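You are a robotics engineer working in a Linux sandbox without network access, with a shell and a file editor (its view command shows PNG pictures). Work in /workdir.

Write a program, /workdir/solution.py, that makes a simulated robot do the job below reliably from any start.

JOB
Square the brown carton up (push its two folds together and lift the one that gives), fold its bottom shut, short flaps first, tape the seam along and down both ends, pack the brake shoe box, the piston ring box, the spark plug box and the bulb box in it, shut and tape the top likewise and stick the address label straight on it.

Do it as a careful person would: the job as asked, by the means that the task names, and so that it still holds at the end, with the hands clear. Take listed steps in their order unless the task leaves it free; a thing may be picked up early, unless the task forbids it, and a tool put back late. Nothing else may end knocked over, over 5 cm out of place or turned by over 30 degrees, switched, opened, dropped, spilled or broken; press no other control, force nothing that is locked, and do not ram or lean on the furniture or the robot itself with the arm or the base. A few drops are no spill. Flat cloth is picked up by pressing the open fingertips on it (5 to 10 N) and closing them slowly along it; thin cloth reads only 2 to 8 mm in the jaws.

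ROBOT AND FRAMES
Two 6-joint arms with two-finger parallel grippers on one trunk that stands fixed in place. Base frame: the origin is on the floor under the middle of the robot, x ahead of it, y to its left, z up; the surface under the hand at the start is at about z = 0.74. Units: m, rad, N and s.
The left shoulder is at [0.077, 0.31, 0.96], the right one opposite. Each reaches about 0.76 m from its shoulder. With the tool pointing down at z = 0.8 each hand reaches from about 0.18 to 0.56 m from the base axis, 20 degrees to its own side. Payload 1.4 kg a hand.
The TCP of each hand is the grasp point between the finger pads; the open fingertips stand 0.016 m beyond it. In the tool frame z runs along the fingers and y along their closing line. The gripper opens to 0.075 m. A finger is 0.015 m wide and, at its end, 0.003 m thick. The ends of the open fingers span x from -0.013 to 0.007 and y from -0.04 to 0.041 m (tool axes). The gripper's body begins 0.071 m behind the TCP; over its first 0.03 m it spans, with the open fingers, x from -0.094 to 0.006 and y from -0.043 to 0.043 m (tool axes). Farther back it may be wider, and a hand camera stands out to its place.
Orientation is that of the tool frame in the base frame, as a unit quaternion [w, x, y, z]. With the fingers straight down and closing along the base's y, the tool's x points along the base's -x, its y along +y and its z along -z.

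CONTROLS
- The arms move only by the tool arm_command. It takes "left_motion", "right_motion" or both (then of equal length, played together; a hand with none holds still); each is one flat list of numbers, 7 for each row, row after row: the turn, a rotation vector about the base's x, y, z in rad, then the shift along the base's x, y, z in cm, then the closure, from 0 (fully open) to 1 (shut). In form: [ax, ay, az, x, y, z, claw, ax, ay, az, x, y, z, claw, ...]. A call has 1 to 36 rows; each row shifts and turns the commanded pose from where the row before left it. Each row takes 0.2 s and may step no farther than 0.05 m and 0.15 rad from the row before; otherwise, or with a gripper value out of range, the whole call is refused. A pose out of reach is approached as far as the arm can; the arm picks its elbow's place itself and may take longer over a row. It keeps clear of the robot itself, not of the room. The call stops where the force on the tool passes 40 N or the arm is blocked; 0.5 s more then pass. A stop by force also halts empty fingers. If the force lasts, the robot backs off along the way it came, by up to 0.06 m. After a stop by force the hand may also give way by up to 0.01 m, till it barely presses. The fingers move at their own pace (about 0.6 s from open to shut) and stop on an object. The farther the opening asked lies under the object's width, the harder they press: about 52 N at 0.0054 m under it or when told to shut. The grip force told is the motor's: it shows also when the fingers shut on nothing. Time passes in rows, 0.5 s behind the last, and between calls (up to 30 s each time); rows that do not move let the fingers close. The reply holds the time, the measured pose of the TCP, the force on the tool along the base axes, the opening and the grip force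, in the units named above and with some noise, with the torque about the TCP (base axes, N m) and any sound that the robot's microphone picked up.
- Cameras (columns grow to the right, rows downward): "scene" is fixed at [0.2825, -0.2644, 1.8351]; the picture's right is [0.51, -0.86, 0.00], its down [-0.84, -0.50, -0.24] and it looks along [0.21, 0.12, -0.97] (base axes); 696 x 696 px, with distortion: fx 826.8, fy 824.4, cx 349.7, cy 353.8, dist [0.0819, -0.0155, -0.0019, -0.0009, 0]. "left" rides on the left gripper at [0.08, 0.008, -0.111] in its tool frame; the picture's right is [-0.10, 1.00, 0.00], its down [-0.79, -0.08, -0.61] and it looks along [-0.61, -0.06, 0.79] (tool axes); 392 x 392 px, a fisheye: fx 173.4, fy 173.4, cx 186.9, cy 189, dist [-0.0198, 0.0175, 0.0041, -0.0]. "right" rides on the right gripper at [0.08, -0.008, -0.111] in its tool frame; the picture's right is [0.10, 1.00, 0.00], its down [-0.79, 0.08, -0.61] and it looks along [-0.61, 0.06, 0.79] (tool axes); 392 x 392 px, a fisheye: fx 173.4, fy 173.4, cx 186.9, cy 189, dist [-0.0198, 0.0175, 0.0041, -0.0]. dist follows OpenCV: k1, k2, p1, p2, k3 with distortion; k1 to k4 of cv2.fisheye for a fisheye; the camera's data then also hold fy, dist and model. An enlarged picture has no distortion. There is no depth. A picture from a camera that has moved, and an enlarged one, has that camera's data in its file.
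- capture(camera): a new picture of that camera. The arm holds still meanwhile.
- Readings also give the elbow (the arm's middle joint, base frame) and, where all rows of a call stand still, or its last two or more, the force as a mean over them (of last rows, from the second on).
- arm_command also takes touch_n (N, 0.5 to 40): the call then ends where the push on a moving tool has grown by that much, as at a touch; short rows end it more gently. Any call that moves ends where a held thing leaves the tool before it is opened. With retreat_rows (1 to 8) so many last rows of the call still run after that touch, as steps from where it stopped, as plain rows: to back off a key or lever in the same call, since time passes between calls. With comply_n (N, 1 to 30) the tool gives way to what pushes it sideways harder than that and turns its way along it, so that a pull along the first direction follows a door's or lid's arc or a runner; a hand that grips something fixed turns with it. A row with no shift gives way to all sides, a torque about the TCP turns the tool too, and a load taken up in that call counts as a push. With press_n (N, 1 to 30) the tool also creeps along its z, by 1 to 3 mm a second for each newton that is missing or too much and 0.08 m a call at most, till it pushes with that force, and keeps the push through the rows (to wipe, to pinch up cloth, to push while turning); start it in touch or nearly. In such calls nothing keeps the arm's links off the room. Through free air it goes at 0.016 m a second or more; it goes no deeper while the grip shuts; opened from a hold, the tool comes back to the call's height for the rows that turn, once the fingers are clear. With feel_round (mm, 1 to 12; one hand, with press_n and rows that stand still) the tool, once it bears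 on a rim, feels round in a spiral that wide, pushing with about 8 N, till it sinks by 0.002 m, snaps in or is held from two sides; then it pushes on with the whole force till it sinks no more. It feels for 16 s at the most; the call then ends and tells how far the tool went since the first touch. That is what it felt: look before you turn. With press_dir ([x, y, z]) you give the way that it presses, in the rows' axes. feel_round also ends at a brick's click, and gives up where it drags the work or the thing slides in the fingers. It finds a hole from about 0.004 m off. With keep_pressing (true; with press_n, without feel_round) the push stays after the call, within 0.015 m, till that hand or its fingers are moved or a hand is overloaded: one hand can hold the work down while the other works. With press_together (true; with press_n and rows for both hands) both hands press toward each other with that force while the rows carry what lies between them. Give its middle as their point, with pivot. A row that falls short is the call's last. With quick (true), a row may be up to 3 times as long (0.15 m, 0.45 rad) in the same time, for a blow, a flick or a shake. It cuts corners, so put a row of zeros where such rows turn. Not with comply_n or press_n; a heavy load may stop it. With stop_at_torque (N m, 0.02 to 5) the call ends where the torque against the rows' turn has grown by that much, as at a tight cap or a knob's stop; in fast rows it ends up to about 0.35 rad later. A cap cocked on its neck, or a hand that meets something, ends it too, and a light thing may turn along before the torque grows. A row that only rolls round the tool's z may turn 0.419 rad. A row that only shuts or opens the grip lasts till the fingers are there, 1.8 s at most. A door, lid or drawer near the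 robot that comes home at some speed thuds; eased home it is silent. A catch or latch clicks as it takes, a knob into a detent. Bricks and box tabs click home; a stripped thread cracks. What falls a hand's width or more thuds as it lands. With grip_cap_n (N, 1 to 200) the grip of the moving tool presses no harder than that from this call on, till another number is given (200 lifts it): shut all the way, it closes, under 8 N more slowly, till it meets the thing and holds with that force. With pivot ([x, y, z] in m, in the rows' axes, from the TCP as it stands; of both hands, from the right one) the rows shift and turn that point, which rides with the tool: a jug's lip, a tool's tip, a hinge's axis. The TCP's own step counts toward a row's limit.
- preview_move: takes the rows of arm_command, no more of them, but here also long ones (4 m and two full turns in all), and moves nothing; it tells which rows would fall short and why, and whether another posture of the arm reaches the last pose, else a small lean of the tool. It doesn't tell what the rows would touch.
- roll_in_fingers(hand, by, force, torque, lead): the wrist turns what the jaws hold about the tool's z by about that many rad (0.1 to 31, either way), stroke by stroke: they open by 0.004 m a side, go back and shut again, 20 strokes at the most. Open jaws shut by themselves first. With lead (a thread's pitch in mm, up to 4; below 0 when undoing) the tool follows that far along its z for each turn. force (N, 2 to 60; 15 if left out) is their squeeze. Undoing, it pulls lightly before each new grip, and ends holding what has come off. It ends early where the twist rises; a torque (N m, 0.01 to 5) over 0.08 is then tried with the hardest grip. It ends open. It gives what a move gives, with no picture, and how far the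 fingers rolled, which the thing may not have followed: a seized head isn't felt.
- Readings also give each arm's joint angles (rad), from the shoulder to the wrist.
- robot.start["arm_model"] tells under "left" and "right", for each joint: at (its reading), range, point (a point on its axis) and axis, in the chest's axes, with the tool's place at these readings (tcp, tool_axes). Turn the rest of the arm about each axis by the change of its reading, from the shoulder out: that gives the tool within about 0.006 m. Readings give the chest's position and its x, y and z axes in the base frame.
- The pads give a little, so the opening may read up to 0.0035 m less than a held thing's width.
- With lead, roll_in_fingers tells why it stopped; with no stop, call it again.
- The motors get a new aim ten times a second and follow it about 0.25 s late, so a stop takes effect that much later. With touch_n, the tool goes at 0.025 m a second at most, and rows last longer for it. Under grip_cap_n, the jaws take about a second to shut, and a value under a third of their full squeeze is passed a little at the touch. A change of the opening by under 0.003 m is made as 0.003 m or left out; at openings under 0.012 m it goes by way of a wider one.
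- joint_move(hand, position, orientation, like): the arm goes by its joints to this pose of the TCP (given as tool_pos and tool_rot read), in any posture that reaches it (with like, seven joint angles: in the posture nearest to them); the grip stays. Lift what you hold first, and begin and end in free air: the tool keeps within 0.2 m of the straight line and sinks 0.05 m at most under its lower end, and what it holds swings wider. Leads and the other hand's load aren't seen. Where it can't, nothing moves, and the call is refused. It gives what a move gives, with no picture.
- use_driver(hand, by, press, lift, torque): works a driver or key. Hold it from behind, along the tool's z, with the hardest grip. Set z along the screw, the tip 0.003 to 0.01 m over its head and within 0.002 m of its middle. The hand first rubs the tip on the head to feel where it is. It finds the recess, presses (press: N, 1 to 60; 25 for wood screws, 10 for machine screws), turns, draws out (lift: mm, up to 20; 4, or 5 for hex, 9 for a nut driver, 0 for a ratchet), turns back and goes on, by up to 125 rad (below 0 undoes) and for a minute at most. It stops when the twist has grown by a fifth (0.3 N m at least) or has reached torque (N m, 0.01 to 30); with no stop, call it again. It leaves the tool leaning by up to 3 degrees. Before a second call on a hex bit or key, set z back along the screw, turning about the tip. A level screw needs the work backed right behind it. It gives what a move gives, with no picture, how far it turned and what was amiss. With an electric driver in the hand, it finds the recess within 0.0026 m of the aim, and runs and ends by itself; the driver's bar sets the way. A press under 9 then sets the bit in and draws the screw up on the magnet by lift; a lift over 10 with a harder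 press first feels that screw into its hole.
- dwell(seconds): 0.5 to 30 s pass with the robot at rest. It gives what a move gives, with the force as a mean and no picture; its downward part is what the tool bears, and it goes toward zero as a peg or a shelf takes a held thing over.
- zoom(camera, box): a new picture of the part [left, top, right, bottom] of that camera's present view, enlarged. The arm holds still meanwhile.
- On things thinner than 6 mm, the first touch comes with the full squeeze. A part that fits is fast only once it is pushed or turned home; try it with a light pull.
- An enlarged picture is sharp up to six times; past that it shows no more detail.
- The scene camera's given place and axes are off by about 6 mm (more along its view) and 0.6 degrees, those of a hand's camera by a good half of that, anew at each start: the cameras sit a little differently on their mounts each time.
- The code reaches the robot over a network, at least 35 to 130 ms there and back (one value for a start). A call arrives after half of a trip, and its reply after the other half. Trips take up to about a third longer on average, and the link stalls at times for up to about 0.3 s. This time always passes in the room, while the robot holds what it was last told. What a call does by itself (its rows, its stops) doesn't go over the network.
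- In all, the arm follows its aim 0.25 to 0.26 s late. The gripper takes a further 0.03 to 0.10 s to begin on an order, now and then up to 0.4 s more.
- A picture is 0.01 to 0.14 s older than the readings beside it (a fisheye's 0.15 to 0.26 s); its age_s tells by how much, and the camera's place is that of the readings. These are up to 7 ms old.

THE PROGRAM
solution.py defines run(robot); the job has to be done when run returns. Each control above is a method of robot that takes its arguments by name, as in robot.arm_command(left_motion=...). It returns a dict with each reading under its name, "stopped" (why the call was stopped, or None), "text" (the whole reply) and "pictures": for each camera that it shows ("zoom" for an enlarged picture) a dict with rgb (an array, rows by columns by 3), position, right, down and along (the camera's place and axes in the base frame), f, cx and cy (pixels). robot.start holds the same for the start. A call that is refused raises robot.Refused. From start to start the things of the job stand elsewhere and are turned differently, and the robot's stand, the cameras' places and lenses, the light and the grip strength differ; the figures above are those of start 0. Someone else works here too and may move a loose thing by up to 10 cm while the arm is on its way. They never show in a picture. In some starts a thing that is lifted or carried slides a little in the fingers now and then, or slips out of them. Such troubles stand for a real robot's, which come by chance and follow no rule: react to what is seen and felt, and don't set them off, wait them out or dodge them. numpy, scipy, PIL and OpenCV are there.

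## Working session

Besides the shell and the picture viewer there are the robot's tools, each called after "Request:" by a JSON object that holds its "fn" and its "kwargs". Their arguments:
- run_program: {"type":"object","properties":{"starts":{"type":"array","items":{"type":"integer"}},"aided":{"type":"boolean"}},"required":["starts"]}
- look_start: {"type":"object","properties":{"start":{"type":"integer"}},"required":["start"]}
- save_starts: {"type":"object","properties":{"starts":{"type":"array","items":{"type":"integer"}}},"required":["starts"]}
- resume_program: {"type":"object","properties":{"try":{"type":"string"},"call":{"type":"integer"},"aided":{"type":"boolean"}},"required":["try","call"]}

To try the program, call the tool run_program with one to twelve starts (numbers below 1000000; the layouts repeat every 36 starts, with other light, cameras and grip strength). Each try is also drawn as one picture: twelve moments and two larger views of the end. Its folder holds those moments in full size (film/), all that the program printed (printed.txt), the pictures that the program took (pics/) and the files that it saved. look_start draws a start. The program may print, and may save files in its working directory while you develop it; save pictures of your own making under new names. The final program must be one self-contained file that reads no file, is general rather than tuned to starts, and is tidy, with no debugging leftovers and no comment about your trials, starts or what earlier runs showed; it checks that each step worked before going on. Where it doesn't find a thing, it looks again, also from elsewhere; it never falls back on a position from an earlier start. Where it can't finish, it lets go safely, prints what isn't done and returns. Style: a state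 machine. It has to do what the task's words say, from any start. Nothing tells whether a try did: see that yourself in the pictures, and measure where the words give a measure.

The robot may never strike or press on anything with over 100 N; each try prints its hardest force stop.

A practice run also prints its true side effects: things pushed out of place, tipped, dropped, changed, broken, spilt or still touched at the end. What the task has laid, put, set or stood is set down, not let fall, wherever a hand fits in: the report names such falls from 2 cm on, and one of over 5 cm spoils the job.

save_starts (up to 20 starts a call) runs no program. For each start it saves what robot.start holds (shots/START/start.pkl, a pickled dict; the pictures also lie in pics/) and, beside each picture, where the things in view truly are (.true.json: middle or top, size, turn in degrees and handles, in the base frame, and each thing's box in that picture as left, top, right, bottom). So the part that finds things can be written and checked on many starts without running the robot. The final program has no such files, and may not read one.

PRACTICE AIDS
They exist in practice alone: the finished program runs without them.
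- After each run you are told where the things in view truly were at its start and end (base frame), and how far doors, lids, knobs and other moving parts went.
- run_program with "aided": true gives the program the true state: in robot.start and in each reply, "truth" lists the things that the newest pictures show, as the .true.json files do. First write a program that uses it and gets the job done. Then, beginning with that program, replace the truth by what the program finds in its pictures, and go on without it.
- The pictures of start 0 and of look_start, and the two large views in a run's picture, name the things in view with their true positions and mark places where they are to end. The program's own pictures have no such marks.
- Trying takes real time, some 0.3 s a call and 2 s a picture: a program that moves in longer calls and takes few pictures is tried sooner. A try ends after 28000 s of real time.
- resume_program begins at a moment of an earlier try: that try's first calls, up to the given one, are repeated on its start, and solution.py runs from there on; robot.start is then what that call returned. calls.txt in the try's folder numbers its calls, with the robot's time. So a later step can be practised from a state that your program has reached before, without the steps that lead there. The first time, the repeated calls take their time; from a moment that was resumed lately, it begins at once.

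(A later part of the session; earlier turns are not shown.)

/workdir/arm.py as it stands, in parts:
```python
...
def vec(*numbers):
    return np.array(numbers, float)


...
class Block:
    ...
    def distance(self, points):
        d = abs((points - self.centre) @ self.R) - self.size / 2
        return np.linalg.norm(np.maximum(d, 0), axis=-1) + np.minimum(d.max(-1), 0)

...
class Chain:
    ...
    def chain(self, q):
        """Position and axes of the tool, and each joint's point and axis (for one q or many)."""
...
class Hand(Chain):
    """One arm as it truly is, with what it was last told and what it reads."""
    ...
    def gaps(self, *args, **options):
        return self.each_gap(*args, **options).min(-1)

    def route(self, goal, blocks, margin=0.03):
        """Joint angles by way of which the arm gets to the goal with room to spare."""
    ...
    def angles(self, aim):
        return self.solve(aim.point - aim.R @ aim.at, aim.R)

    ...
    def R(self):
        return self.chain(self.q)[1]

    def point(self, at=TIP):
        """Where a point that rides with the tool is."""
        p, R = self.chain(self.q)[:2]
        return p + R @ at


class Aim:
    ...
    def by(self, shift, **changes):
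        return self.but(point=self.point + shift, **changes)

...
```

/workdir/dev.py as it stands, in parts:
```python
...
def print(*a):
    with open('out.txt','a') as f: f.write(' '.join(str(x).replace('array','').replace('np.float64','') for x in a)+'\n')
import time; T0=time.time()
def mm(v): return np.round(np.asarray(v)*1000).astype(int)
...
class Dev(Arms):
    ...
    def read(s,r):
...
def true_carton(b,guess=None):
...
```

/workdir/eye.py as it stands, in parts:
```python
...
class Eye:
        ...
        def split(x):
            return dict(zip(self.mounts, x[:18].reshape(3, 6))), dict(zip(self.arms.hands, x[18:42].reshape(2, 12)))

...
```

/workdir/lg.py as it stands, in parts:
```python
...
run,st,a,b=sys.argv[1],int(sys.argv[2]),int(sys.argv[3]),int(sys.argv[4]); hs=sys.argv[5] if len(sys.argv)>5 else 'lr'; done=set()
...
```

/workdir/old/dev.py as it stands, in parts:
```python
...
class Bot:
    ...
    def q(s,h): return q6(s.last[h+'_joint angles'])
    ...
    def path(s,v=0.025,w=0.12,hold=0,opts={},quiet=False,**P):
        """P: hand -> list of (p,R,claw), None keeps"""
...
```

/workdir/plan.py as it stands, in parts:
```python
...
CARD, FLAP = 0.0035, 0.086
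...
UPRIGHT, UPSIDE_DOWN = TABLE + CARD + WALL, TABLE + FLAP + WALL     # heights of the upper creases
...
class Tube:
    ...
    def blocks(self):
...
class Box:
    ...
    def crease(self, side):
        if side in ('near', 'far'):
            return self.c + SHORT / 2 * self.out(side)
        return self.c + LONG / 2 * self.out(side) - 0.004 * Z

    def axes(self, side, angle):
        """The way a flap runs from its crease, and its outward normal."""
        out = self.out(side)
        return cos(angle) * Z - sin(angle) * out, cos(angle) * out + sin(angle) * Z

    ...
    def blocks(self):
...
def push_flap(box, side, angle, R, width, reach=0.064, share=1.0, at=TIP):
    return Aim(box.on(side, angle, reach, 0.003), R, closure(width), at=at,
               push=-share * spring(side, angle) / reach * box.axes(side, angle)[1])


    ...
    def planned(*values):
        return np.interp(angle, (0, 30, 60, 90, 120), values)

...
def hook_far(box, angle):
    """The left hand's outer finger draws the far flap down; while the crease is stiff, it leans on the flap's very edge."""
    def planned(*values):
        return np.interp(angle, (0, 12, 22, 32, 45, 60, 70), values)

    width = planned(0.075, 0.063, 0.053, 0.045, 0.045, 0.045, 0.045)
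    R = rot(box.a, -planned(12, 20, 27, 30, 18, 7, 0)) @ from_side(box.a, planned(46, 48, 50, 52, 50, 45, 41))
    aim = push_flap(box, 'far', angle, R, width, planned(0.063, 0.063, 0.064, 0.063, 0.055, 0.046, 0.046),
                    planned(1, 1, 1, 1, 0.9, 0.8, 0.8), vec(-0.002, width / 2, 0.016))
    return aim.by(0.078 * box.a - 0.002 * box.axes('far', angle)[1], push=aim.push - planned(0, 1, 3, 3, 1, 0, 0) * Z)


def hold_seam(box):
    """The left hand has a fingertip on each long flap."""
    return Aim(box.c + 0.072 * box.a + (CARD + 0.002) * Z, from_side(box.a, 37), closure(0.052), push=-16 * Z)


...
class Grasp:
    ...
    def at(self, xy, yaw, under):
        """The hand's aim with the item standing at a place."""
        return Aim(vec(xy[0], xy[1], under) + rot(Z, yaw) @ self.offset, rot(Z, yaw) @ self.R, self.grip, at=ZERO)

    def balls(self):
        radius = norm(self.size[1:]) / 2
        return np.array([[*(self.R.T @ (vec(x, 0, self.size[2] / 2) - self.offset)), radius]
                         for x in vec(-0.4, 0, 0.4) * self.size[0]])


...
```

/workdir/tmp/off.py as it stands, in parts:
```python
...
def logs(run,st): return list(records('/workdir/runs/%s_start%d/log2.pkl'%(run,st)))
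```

```bash
cd /workdir && cut -c1-220 runs/113_start11/out.txt runs/114_start15/out.txt runs/115_start6/out.txt
```

```text
resumed 107_start11 189 long_flaps dt -0.10 d 0.007
== long_flaps #189 t419 r9
 #192 B[ 373 -124] y15 70/72/2/0 q0.7 0.9 e[-6 -6] -0 C [ 379 -119  876] y15 p0 lb=77 rb=71
  #210 stopped in row 2 (left hand): the arm was blocked (hand on s [ 2. -0.  1.] [-3. -2.  5.]
long_flaps: a move was cut short: stopped in row 2 (left hand): the arm was blocked (hand on something outside); the commanded pose is now the m
 #219 B[ 381 -115] y18 90/90/90/8 q0.5 0.8 e[-7 -6] -1 C [ 388 -109  876] y19 p0 bb=12? fb=53 lb=88? rb=86
== long_flaps #219 t488 r11
 #220 B[ 381 -115] y18 90/86/54/8 q0.5 0.8 e[-7 -6] -1 C [ 388 -109  876] y19 p0 bb=12? fb=53 lb=88? rb=86
 #222 B[ 383 -114] y18 90/86/52/9 q0.5 0.8 e[-5 -6] 0 C [ 388 -109  876] y18 p0 bb=12 fb=53 lb=88 rb=86
long_flaps: the left hand does not hold both long flaps down
 #248 B[ 372 -119] y19 90/90/90/90 q0.5 0.8 e[-4 -6] -0 C [ 376 -113  876] y19 p0 bb=16? fb=53 lb=88? rb=87
== long_flaps #248 t542 r12
 #249 B[ 371 -119] y18 90/86/52/6 q0.4 0.8 e[-5 -6] -0 C [ 376 -113  876] y19 p0 bb=16? fb=53 lb=88? rb=87
 #251 B[ 371 -119] y18 90/86/52/6 q0.4 0.8 e[-6 -6] -0 C [ 377 -113  876] y19 p0 bb=16 fb=53 lb=88 rb=87
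== tape #269 t581 r13
resumed 107_start15 212 long_flaps dt -0.10 d 0.008
== long_flaps #212 t459 r9
 #215 B[ 379 -128] y15 64/74/0/2 q0.8 0.9 e[ 1 -7] -0 C [ 378 -121  876] y16 p0 lb=77 rb=73
  #233 stopped in row 2 (left hand): the arm was blocked (hand on s [2. 0. 0.] [-3. -2.  5.]
long_flaps: a move was cut short: stopped in row 2 (left hand): the arm was blocked (hand on something outside); the commanded pose is now the m
 #242 B[ 385 -120] y19 90/90/90/12 q0.4 0.9 e[ 1 -8] 0 C [ 384 -112  876] y19 p0 bb=12? fb=52 lb=86? rb=88
== long_flaps #242 t530 r11
 #243 B[ 384 -117] y19 87/86/51/12 q0.4 0.9 e[ 0 -5] -0 C [ 384 -112  876] y19 p0 bb=12? fb=52 lb=86? rb=88
 #245 B[ 384 -118] y19 87/86/52/16 q0.4 0.9 e[-1 -5] -0 C [ 384 -112  876] y19 p0 bb=12 fb=52 lb=86 rb=88
== tape #263 t570 r13
resumed 107_start6 232 short_flaps dt -0.10 d 0.010
== short_flaps #232 t471 r11
short_flaps: the flap is not in the hand
 #244 B[ 363 -131] y55 4/-4/2/0 q0.2 0.7 e[-3  7] -0 C [ 366 -138  876] y55 p0 th86 bb=-2?
== short_flaps #244 t500 r12
short_flaps: the flap is not in the hand
 #256 B[ 341 -144] y67 0/-3/6/6 q0.2 0.7 e[-1  5] -0 C [ 342 -149  876] y68 p0 th85 bb=-2?
== short_flaps #256 t526 r12
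 #264 B[ 401 -126] y20 3/0/-2/0 q0.5 0.7 e[3 2] -0 C [ 398 -128  876] y20 p0 
  #266 !limit right [0. 0. 0. 3. 0. 0.]
 #267 B[ 401 -125] y20 3/0/-2/0 q0.5 0.7 e[2 3] -0 C [ 399 -128  876] y20 p0 
 #281 B[ 401 -126] y20 70/72/-2/0 q0.4 0.7 e[2 2] -1 C [ 399 -128  876] y21 p0 lb=79? rb=74
== long_flaps #281 t597 r14
 #284 B[ 401 -127] y20 70/74/-2/2 q0.5 0.7 e[2 2] -0 C [ 400 -128  876] y21 p0 lb=79 rb=74
== tape #305 t651 r16
```

```bash
cd /workdir && cat lg.py; python3 lg.py 113 11 203 211 lr | cut -c1-230; python3 lg.py 113 11 231 241 lr | cut -c1-230; python3 lg.py 114 15 254 262 lr | cut -c1-230
```

```text
"""lg.py RUN START first last [hands] [thing]"""
import sys; sys.path.insert(0,'/workdir/tmp')
from off import *
run,st,a,b=sys.argv[1],int(sys.argv[2]),int(sys.argv[3]),int(sys.argv[4]); hs=sys.argv[5] if len(sys.argv)>5 else 'lr'; done=set()
for l in logs(run,st):
    if not a<=l['n']<=b or l['n'] in done: continue
    done.add(l['n']); out=[]
    for i,name in enumerate(('left','right')):
        if name[0] not in hs: continue
        h=Hand(name); h.offsets,h.base,h.stance=l['flaws'][i]; h.q=l['q'][i]; aim=l['h'][i][4]
        out.append('%s%s e%s p%s%s'%(name[0],mm(h.point(aim.at)),mm(h.point(aim.at)-aim.point),np.round(aim.push).astype(int) if norm(aim.push) else '',' F%s w%.0f'%(np.round(l['F'][i]).astype(int),1000*l['w'][i]) if 'F' in l else ''))
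    class B: T=l['T']; seen=l['seen']; job=type('J',(),{'strokes':l['job']['strokes']})
    if len(sys.argv)>6: t=[t for n,t in B.T.items() if sys.argv[6] in n][0]; x='%s %.0f t%s'%(mm(t['centre']),t['yaw'],t.get('tilt'))
    else: x=cs(B) if 'left wall' in B.T else ''
    print(('#%d '%l['n']+' '.join(out)+' '+x).replace('  ',' ').replace('  ',' ').replace('[ ','['))
#203 l[326 32 956] e[1 1 -2] p F[-1 -2 -3] w16 r[345 -166 921] e[-12 -7 -13] p[0 0 -18] F[-1 -1 20] w50 C [387 -118 876] y16 p0 fb=90 lb=90 rb=90
#204 l[467 -13 984] e[-7 5 -7] p F[-1 1 2] w75 r[345 -166 921] e[-12 -6 -13] p[0 0 -18] F[-1 0 20] w50 C [388 -118 876] y16 p0 fb=90 lb=90 rb=90
#205 l[427 -23 974] e[-1 6 -16] p[-4 -1 -2] F[10 -3 0] w64 r[348 -165 924] e[-9 -5 -10] p[4 1 -18] F[-4 -1 20] w50 C [385 -117 876] y17 p0 bb=16 fb=90 lb=90 rb=90
#206 l[410 -23 971] e[-6 9 -18] p[-5 -1 -5] F[10 -1 2] w53 r[341 -167 927] e[-13 -6 -7] p[5 1 -18] F[-4 -1 19] w50 C [378 -116 876] y18 p0 bb=25 fb=90 ft=5 lb=90 rb=90
#207 l[405 -25 969] e[-2 10 -15] p[-5 -1 -6] F[12 -1 2] w46 r[342 -167 923] e[-15 -7 -10] p[5 1 -18] F[-10 -6 18] w50 C [377 -116 876] y17 p0 bb=29 fb=90 ft=5 lb=90 rb=90
#208 l[408 -24 968] e[6 12 -1] p[-5 -1 -7] F[4 6 1] w46 r[343 -167 923] e[-15 -7 -10] p[5 1 -18] F[-10 -4 18] w50 C [378 -115 876] y18 p0 bb=28 fb=90 ft=4 lb=90 rb=90
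#209 l[413 -28 960] e[14 9 6] p[-5 -1 -9] F[2 6 7] w46 r[344 -166 923] e[-15 -6 -10] p[5 1 -18] F[-8 -5 18] w50 C [379 -115 876] y18 p0 bb=27 fb=90 ft=4 lb=90 rb=90
#210 l[407 -34 954] e[0 0 0] p F[2 0 1] w46 r[345 -165 928] e[0 0 0] p F[-3 -2 5] w50 C [379 -115 876] y18 p0 bb=15 fb=90 ft=4 lb=90 rb=90
#211 l[407 -35 955] e[0 -1 1] p F[2 -1 0] w58 r[347 -164 930] e[3 2 2] p F[-2 -2 4] w50 C [382 -114 876] y18 p0 bb=12 fb=88 lb=89 rb=89
#231 l[466 3 978] e[-9 6 -12] p F[0 0 0] w75 r[354 -156 922] e[-12 -5 -12] p[0 0 -18] F[0 -1 19] w50 C [389 -110 876] y18 p0 bb=12 fb=90 lb=90 rb=90
#232 l[425 -16 976] e[-5 2 -14] p[-4 -1 -2] F[9 -1 0] w63 r[359 -156 925] e[-7 -5 -9] p[4 1 -18] F[-4 -3 19] w50 C [391 -109 876] y18 p0 bb=21 fb=90 lb=90 rb=90
#233 l[411 -19 974] e[-8 2 -15] p[-5 -2 -5] F[8 -3 1] w54 r[351 -156 927] e[-11 -5 -7] p[5 2 -18] F[-2 -1 16] w50 C [383 -111 876] y18 p0 bb=27 fb=90 ft=3 lb=90 rb=90
#234 l[407 -20 972] e[-3 4 -11] p[-5 -2 -6] F[10 -3 2] w46 r[352 -158 924] e[-12 -6 -10] p[5 2 -18] F[-9 -3 16] w50 C [383 -110 876] y18 p0 bb=30 fb=90 ft=3 lb=90 rb=90
#235 l[409 -18 972] e[5 7 2] p[-5 -2 -7] F[2 3 2] w46 r[354 -157 925] e[-12 -6 -9] p[5 2 -18] F[-7 -4 17] w50 C [384 -110 876] y19 p0 bb=30 fb=90 lb=90 rb=90
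#236 l[413 -22 962] e[10 4 8] p[-5 -2 -9] F[3 4 7] w46 r[355 -156 926] e[-11 -6 -8] p[5 2 -18] F[-6 -4 17] w50 C [385 -110 876] y18 p0 bb=34 fb=90 lb=90 rb=90
#237 l[413 -25 953] e[16 3 10] p[-3 -1 -11] F[2 4 12] w46 r[352 -157 927] e[-12 -6 -7] p[3 1 -18] F[-2 -1 16] w50 C [384 -110 876] y19 p0 bb=40 fb=90 ft=2 lb=90 rb=90
#238 l[393 -31 930] e[34 16 -3] p[0 0 -16] F[4 5 11] w52 r[337 -161 920] e[-17 -4 -2] p[0 0 -18] F[-3 -1 22] w50 C [372 -114 875] y19 p0 bb=23 fb=90 ft=10 lb=90 rb=90
#239 l[390 -30 929] e[31 16 -4] p[0 0 -16] F[3 3 12] w52 r[347 -159 972] e[-7 -2 0] p F[0 0 -2] w50 C [370 -115 875] y19 p0 bb=23 bt=-10 fb=53 ft=10? lb=89 rb=88
#240 l[397 -29 934] e[7 1 5] p F[-3 3 0] w64 r[348 -158 973] e[-6 -2 1] p F[-1 -1 -3] w50 C [376 -114 876] y19 p0 bb=22 fb=53 ft=10? lb=92 rb=88
#241 l[396 -28 989] e[6 3 -1] p F[0 0 -3] w64 r[348 -158 973] e[-6 -2 1] p F[0 0 -2] w50 C [376 -114 876] y19 p0 bb=17 fb=53 lb=88 rb=88
#254 l[470 1 986] e[-6 5 -5] p F[1 1 1] w75 r[360 -157 922] e[-9 -3 -12] p[0 0 -18] F[0 3 20] w50 C [388 -110 876] y18 p0 bb=12 fb=90 lb=90 rb=90
#255 l[433 -16 987] e[2 3 -3] p F[6 -3 1] w63 r[361 -156 925] e[-8 -2 -9] p[0 0 -18] F[0 1 19] w50 C [388 -110 876] y18 p0 bb=15 fb=90 lb=90 rb=90
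#256 l[412 -24 981] e[-8 -1 -7] p[-5 -2 -5] F[7 0 5] w54 r[363 -156 929] e[-6 -2 -5] p[5 2 -18] F[-2 1 15] w50 C [386 -111 876] y19 p0 bb=29 fb=90 lb=90 rb=90
#257 l[406 -26 977] e[-5 0 -6] p[-5 -2 -6] F[7 0 6] w45 r[361 -156 929] e[-6 -1 -5] p[5 2 -18] F[-2 1 16] w50 C [384 -112 876] y18 p0 bb=34 fb=90 ft=3 lb=90 rb=90
#258 l[407 -26 975] e[2 1 6] p[-5 -2 -7] F[1 4 6] w45 r[361 -157 929] e[-5 -1 -5] p[5 2 -18] F[-2 0 15] w50 C [384 -111 876] y19 p0 bb=35 fb=90 ft=3 lb=90 rb=90
#259 l[385 -30 935] e[-18 -2 -19] p[-5 -2 -9] F[0 0 3] w45 r[360 -155 929] e[-5 0 -5] p[5 2 -18] F[-1 1 14] w50 C [385 -111 876] y18 p0 bb=84 fb=90 ft=3 lb=90 rb=90
#260 l[387 -28 929] e[-11 2 -14] p[-3 -1 -11] F[-1 0 5] w45 r[359 -157 928] e[-6 0 -6] p[3 1 -18] F[0 1 13] w50 C [385 -111 876] y18 p0 bb=90 fb=90 ft=3 lb=90 rb=90
#261 l[359 -38 927] e[-2 12 -5] p[0 0 -16] F[-1 4 15] w52 r[356 -156 925] e[-4 1 2] p[0 0 -18] F[1 0 18] w50 C [383 -112 876] y19 p0 bb=90 fb=90 ft=3 lb=90 rb=90
#262 l[354 -39 927] e[-6 10 -5] p[0 0 -16] F[-2 2 15] w52 r[360 -155 975] e[0 2 3] p F[1 -1 -1] w50 C [379 -113 876] y19 p0 bb=90 bt=-3 fb=90 ft=3? lb=90 rb=90
```

```bash
cd /workdir && python3 lg.py 115 6 233 264 lr | cut -c1-230 | awk '!/e\[0 0 0\].*e\[0 0 0\]/' | head -40
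```

```text
#233 l[278 -126 1023] e[1 -5 -2] p F[0 4 -1] w40 r[221 -498 1005] e[1 2 5] p F[-1 0 -2] w0 C [385 -140 884] y42 p6 
#234 l[298 -146 988] e[-4 3 -3] p F[-3 5 -2] w40 r[221 -498 1005] e[1 2 5] p F[-1 0 -2] w0 C [366 -138 876] y55 p0 th86 bb=-2
#235 l[299 -149 990] e[-3 1 -1] p F[-3 4 -2] w0 r[221 -498 1006] e[1 2 6] p F[0 0 -2] w0 C [366 -138 876] y55 p0 th86 bb=-2
#236 l[305 -159 981] e[-2 -1 1] p F[1 -3 1] w12 r[221 -498 1006] e[1 2 6] p F[0 0 -2] w0 C [366 -138 876] y55 p0 th86 bb=-2
#237 l[306 -162 1046] e[-1 -3 6] p F[-2 5 -4] w12 r[221 -498 1006] e[1 2 6] p F[0 0 -3] w0 C [366 -138 876] y55 p0 th86 bb=-2
#239 l[306 -159 1043] e[-2 -1 3] p F[1 -1 1] w12 r[221 -496 1009] e[0 1 3] p F[1 -2 -2] w12 C [366 -138 876] y55 p0 th86 bb=-2
#240 l[306 -159 1043] e[-2 -1 3] p F[1 -1 0] w12 r[221 -542 1047] e[0 -2 -1] p F[0 3 -4] w12 C [366 -138 876] y55 p0 th86 bb=-2
#242 l[220 500 1003] e[0 0 3] p F[2 1 2] w12 r[221 -540 1046] e[0 0 -2] p F[1 0 1] w12 C [366 -138 876] y55 p0 th86 bb=-2?
#243 l[220 499 1003] e[0 -1 3] p F[2 1 2] w12 r[219 -497 1001] e[-1 3 1] p F[1 -1 2] w12 C [366 -138 876] y55 p0 th86 bb=-2?
#244 l[220 499 1003] e[0 -1 3] p F[2 1 2] w12 r[219 -497 1001] e[-1 3 1] p F[1 -1 2] w12 C [366 -138 876] y55 p0 th86 bb=-2?
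#245 l[244 -148 1028] e[1 2 3] p F[-1 6 -4] w40 r[221 -499 1002] e[1 1 2] p F[0 -3 2] w12 C [357 -143 884] y56 p4 th86 bb=-2
#246 l[272 -171 989] e[-1 1 -2] p F[-2 7 -2] w40 r[221 -499 1002] e[1 1 2] p F[2 -2 2] w12 C [343 -149 876] y68 p0 th85 bb=-2
#247 l[272 -174 992] e[-1 -2 0] p F[-2 5 -1] w0 r[221 -499 1002] e[1 1 2] p F[0 -2 2] w12 C [342 -149 876] y68 p0 th85 bb=-2
#248 l[282 -184 984] e[-1 -1 1] p F[-1 3 -1] w12 r[221 -499 1002] e[1 1 2] p F[1 -3 2] w12 C [342 -149 876] y68 p0 th85 bb=-2
#249 l[283 -183 1049] e[0 -1 6] p F[-1 7 -3] w12 r[221 -499 1002] e[1 1 2] p F[0 -2 2] w12 C [342 -149 876] y68 p0 th85 bb=-2
#251 l[282 -181 1047] e[0 1 4] p F[-1 4 -1] w12 r[221 -498 1004] e[0 1 2] p F[0 -3 1] w24 C [342 -149 876] y68 p0 th85 bb=-2
#252 l[282 -181 1047] e[0 1 4] p F[0 3 -1] w12 r[222 -543 1043] e[2 -1 -1] p F[0 3 -3] w24 C [342 -149 876] y68 p0 th85 bb=-2
#254 l[217 500 1003] e[-3 0 3] p F[2 1 2] w12 r[222 -541 1043] e[1 0 -1] p F[-2 2 -2] w24 C [342 -149 876] y68 p0 th85 bb=-2?
#255 l[217 498 1002] e[-3 -2 2] p F[2 1 2] w12 r[219 -498 1002] e[-1 2 2] p F[0 -2 3] w24 C [342 -149 876] y68 p0 th85 bb=-2?
#256 l[217 498 1002] e[-3 -2 2] p F[2 1 2] w12 r[219 -498 1002] e[-1 2 2] p F[0 -2 3] w24 C [342 -149 876] y68 p0 th85 bb=-2?
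#257 l[288 -43 1018] e[-2 -4 -6] p F[1 0 1] w40 r[220 -500 1002] e[0 0 2] p F[0 -2 3] w24 C [342 -149 876] y68 p0 th85 
#258 l[325 -48 996] e[0 2 5] p F[-1 -1 2] w40 r[220 -500 1002] e[0 0 2] p F[0 -2 2] w24 C [342 -149 876] y68 p0 th85 
#259 l[327 -51 997] e[1 0 6] p F[0 0 1] w3 r[220 -500 1002] e[0 0 2] p F[1 -2 2] w24 C [342 -149 877] y69 p0 th84 bb=6
#260 l[455 -42 1005] e[5 -1 14] p F[-5 3 -2] w3 r[220 -499 1002] e[0 1 2] p F[0 -2 2] w24 C [396 -133 881] y18 p3 bb=4
#261 l[452 -40 1001] e[3 1 10] p F[-4 2 -1] w40 r[220 -499 1002] e[0 1 2] p F[1 -1 1] w24 C [400 -130 876] y20 p0 
#262 l[437 1 1039] e[3 0 8] p F[4 -4 3] w40 r[220 -499 1002] e[0 1 2] p F[2 -3 2] w24 C [399 -128 876] y20 p0 
#263 l[217 498 1004] e[-3 -2 4] p F[2 0 3] w40 r[220 -499 1001] e[0 1 1] p F[0 -2 2] w24 C [398 -128 876] y20 p0 
#264 l[217 498 1004] e[-3 -2 4] p F[2 0 3] w40 r[220 -499 1001] e[0 1 1] p F[0 -2 2] w24 C [398 -128 876] y20 p0 
```

```bash
cd /workdir && sed -n '/^def hook_far/,/^def hold_seam/p' bak/plan.py; diff <(sed -n '/def fold_far/,/def long_flaps/p' bak/job.py) <(sed -n '/def fold_far/,/def long_flaps/p' job.py); cat > tmp/t37.py <<'E'
import sys; sys.path.insert(0,'/workdir/tmp')
from off import *
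def show(run,st):
    done=set(); line=[]; last=0
    for l in logs(run,st):
        aim=l['h'][0][4]; box=l['job']['carton']
        if l['job']['state']!='long_flaps' or l['n'] in done or abs(aim.at[1])<0.01 or not isinstance(box,Box): continue
        done.add(l['n']); h=Hand('left'); h.offsets,h.base,h.stance=l['flaws'][0]; h.q=l['q'][0]
        class B: T=l['T']; seen=l['seen']; job=type('J',(),{'strokes':l['job']['strokes']})
        t=true_carton(B,box)
        if l['n']>last+1:
            if line: print(*line)
            off=(box.c-t.c)*(1,1,0); line=['%s/%d #%d x%.0f %s'%(run,st,l['n'],1000*box.c[0],'up' if box.rim<UPSIDE_DOWN else 'dn')]
        last=l['n']; p=h.point(aim.at)-off-t.crease('far'); al,no=t.axes('far',t.angle['far'])
        line.append('%2.0f:%2.0f,%-2.0f'%(t.angle['far'],1000*p@al,1000*(p@no-CARD)))
    print(*line)
for a in sys.argv[1:]:
    run,sts=a.split(':')
    for st in sts.split(','): show(run,int(st))
E
python3 tmp/t37.py 107:0,1,2,9,11,14,15,17,18,21,23 113:11 114:15 115:6
```

```text
def hook_far(box, angle):
    """The left hand's outer finger draws the far flap down."""
    width = np.interp(angle, [0, 30], [0.075, 0.045])
    z = unit(-Z - np.tan(np.radians(40)) * box.a + np.tan(np.radians(np.interp(angle, [0, 70], [15, 0]))) * box.f)
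    y = unit(box.f - z * (z @ box.f))
    sign = np.sign(np.cross(y, z) @ box.a)
    R = np.column_stack([sign * np.cross(y, z), sign * y, z])
    reach, share = (np.interp(angle, (12, 30, 60), values) for values in ((0.063, 0.062, 0.046), (1.3, 1.05, 0.8)))
    return push_flap(box, 'far', angle, R, width, reach, share, vec(-0.002, sign * width / 2, 0.016)).by(
        0.078 * box.a - 0.002 * box.axes('far', angle)[1])


def hold_seam(box):
107/0 #189 x398 dn -1:57,32 14:51,9  15:50,8  17:50,7  36:45,5  83:40,0  90:40,-1
107/0 #502 x398 up -1:59,26 14:57,-1 18:57,-3 23:57,-4 45:56,-3 80:56,-3 89:55,-3
107/1 #237 x375 dn  1:67,30 15:54,11 18:53,11 24:52,10 52:45,8  85:40,3  90:39,1 
107/1 #623 x362 up -1:53,31 15:55,3  19:56,2  26:55,2  55:53,2  82:50,1  90:47,0 
107/2 #214 x399 dn  1:56,32 12:49,11 14:48,10 17:48,8  23:44,8  72:33,3  90:30,0 
107/2 #567 x397 up  0:58,37 15:53,8  19:53,7  32:51,5  55:48,4  83:46,1  90:44,0 
107/9 #179 x374 dn  1:54,29 13:49,6  14:48,5  17:48,5  28:46,3  80:41,-1 90:40,-3
107/11 #204 x373 dn  1:62,30 12:51,5  13:51,4  15:50,4  18:48,2  17:32,0 
107/11 #231 x369 dn  6:48,36 15:54,1  17:54,1  18:54,0  21:49,-1 20:33,-3
107/11 #258 x362 dn  8:53,39 17:53,1  19:54,1  21:53,1  30:50,1  79:45,2  90:43,1 
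107/11 #560 x373 up -1:53,27 15:52,-0 16:52,-2 19:51,-4 30:49,-3 84:50,-0 90:53,-0
107/14 #213 x389 dn  1:57,28 12:53,7  14:53,5  17:52,5  35:48,4  81:43,1  90:41,-1
107/14 #540 x393 up -1:54,25 16:54,5  18:54,4  21:53,2  45:50,1  81:47,-1 90:46,-2
107/15 #227 x379 dn  1:49,26 13:52,4  14:51,3  15:51,3  15:49,1  13:29,-1
107/15 #254 x373 dn  4:57,32 14:54,3  14:53,2  15:53,2  17:47,1  13:28,-1  9:11,-1
107/15 #283 x372 dn  2:55,29 15:56,1  14:56,0  17:55,1  18:48,-1 14:28,-3 11:15,-3
107/15 #312 x361 dn  4:53,28 17:55,7  17:55,7  20:54,7  40:46,5  83:41,0  90:39,-1
107/15 #354 x376 dn 56: 6,63 53:46,42 53:49,32 53:56,24 55:51,12 90:58,-0 90:57,-1
107/17 #221 x377 dn -1:55,30 14:55,8  16:54,6  19:54,7  41:49,4  80:45,-1 90:43,-3
107/17 #501 x367 up  1:57,31 16:57,6  19:59,4  27:57,2  54:54,1  78:53,-2 89:51,-4
107/18 #187 x420 dn -1:52,25 13:53,9  16:52,7  19:51,6  38:47,6  87:41,1  90:40,-0
107/18 #492 x405 up -1:57,34 14:55,8  18:58,5  29:51,6  61:54,4  82:52,1  90:50,-1
107/21 #204 x378 dn  0:59,36 13:54,6  14:54,5  16:53,4  26:50,4  83:45,0  90:43,-1
107/21 #533 x382 up -1:56,32 12:54,0  14:55,-2 18:54,-2 31:53,-3 77:52,-2 88:50,-2
107/23 #327 x377 dn -2:57,29 15:51,4  19:52,3  21:51,4  36:49,3  79:46,1  90:44,-1
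107/23 #631 x334 up -1:56,30 14:59,1  20:59,1  24:58,1  55:56,1  79:54,-0 89:52,-1
113/11 #204 x373 dn  1:56,33 17:45,7  25:43,5  30:44,3  28:42,4  28:34,2 
113/11 #231 x381 dn 12:43,40 21:50,2  27:50,0  30:50,-0 30:49,-1 34:41,-2 40:33,-2
113/11 #260 x371 dn 14:45,44 27:49,5  32:50,3  35:50,2  36:50,2  75:44,2  90:46,0 
114/15 #227 x379 dn  1:62,29 17:46,5  25:44,3  30:44,2  29:44,2  28:36,0 
114/15 #254 x384 dn 13:49,43 15:60,6  29:59,-0 35:59,-1 36:56,-0 85:53,-1 90:51,-1
115/6 #296 x401 dn -2:65,32 19:48,13 28:46,11 35:44,10 40:43,10 88:59,3  90:58,2 
```

```bash
cd /workdir && python3 - <<'E'
p=open('plan.py').read()
a=p.index("    aim = push_flap(box, 'far', angle, R, width, planned("); b=p.index("def hold_seam(box)")
p=p[:a]+'''    aim = push_flap(box, 'far', angle, R, width, planned(0.074, 0.076, 0.076, 0.075, 0.07, 0.061, 0.056),
                    planned(1.2, 1.2, 1.25, 1.25, 1.15, 1, 0.9), vec(-0.002, width / 2, 0.016))
    return aim.by(0.078 * box.a - 0.002 * box.axes('far', angle)[1])


'''+p[b:]
open('plan.py','w').write(p)
E
cat > tmp/t38.py <<'E'
import sys; sys.path.insert(0,'/workdir/tmp')
from off import *
ls={l['n']:l for l in logs(115,6)}
print([l['job']['carton'].c for l in logs(107,6) if l['n']==232][:1])
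for n in (233,234,245,246,257,258):
    l=ls[n]; h=Hand('left'); h.offsets,h.base,h.stance=l['flaws'][0]; h.q=l['q'][0]; box=l['job']['carton']; h.other=Hand('right'); h.other.q=l['q'][1]
    c,r=h.balls(h.q,0.04); G=np.array([b.distance(c)-r for b in box.blocks()]); 
    print(n,mm(box.c),round(box.yaw),box.angle,h.R[:,2].round(2),h.R[:,0].round(2),[(i,int(g.argmin()),mm(g.min())) for i,g in enumerate(G) if g.min()<0.03],np.degrees(h.q).round())
E
python3 tmp/t38.py | sed 's/np.float64//g; s/np.int64//g'; python3 lg.py 107 6 228 233 l
```

```text
[array([ 0.385, -0.11 ,  0.927])]
233 [ 402 -130  927] 40 {'left': (-1.5), 'right': (1.5), 'near': (-1.5), 'far': (-1.5)} [ 0.49 -0.56 -0.67] [-0.42  0.53 -0.74] [(5, 0, (17))] [ 66.  15.  88.  34. 104.   9.]
234 [ 402 -130  927] 40 {'left': (-1.5), 'right': (1.5), 'near': (-1.5), 'far': (-1.5)} [ 0.49 -0.55 -0.68] [-0.42  0.53 -0.73] [(1, 24, (26)), (5, 1, (17))] [ 65.  22.  86.  29. 103.   8.]
245 [ 363 -131  927] 55 {'left': (4.5), 'right': (-4.5), 'near': (1.5), 'far': (0.0)} [ 0.6  -0.44 -0.67] [-0.55  0.37 -0.75] [(1, 1, (28)), (5, 5, (19))] [ 74.  20.  80.  42. 118.  27.]
246 [ 363 -131  927] 55 {'left': (4.5), 'right': (-4.5), 'near': (1.5), 'far': (0.0)} [ 0.6  -0.44 -0.67] [-0.56  0.37 -0.74] [(1, 26, (24)), (5, 5, (18))] [ 71.  27.  78.  36. 116.  26.]
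257 [ 341 -144  927] 67 {'left': (0.0), 'right': (-3.0), 'near': (6.0), 'far': (6.0)} [ 0.69 -0.23 -0.68] [-0.6   0.34 -0.73] [(1, 7, (24)), (7, 0, (13))] [ 66.   8.  95.  43. 124.  28.]
258 [ 341 -144  927] 67 {'left': (0.0), 'right': (-3.0), 'near': (6.0), 'far': (6.0)} [ 0.73 -0.2  -0.65] [-0.58  0.32 -0.75] [(1, 22, (27)), (7, 5, (15))] [ 62.  13.  96.  36. 125.  25.]
#228 l[461 -61 1000] e[9 0 3] p F[-1 1 0] w30 C [411 -134 880] y34 p2 
#229 l[440 -25 1045] e[3 -5 4] p F[4 -3 2] w30 C [397 -131 876] y41 p0 
#230 l[223 500 1005] e[3 0 5] p F[2 2 2] w30 C [412 -144 869] y41 p11 r6 
#231 l[221 500 1004] e[1 0 4] p F[3 2 3] w30 C [397 -131 876] y41 p0 
#232 l[221 500 1004] e[1 0 4] p F[3 2 3] w30 C [397 -131 876] y41 p0 
#233 l[301 -12 1021] e[2 -3 -6] p F[-1 3 -3] w60 C [397 -131 876] y41 p0 
```

```bash
cd /workdir && cat > tmp/t39.py <<'E'
import sys; sys.path.insert(0,'/workdir/tmp')
from off import *
ls={l['n']:l for l in logs(115,6)}
def hands(l):
    H=Hand('left'),Hand('right'); H[0].other,H[1].other=H[::-1]
    for i,h in enumerate(H): h.offsets,h.base,h.stance=l['flaws'][i]; h.q=l['q'][i]; h.aim=l['h'][i][4]; h.width=l['w'][i]; h.carried=l['h'][i][5]
    return H
for n0,n in ((232,233),(244,245),(256,257)):
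    h=hands(ls[n0])[0]; goal=ls[n]['h'][0][4]; J=ls[n]['job']; blocks=list(J['things'].values())+J['carton'].blocks()
    t=time.time(); v=h.route(goal,blocks); t=time.time()-t
    K=np.vstack([h.angles(h.aim),v,h.angles(goal)]); q=np.concatenate([np.linspace(K[i],K[i+1],40) for i in range(3)]); g=h.gaps(q,J['carton'].blocks(),0.04)
    k=g.argmin(); print(n,'%.2fs'%t,'min',mm(g.min()),k,mm(h.chain(q[k])[0]),mm(g[60::4]))
E
python3 tmp/t39.py
```

```text
233 1.32s min 5 117 [ 295 -109 1029] [203 204 204 203 190 181 151 118  85  57  35  34  41  42   9]
245 1.25s min 7 117 [ 263 -138 1029] [209 207 196 185 173 164 134 105  79  61  41  37  36  49  10]
257 1.36s min 19 118 [ 291  -38 1028] [113 124 138 143 123 107 108 108 106  89  73  57  42  29  20]
```

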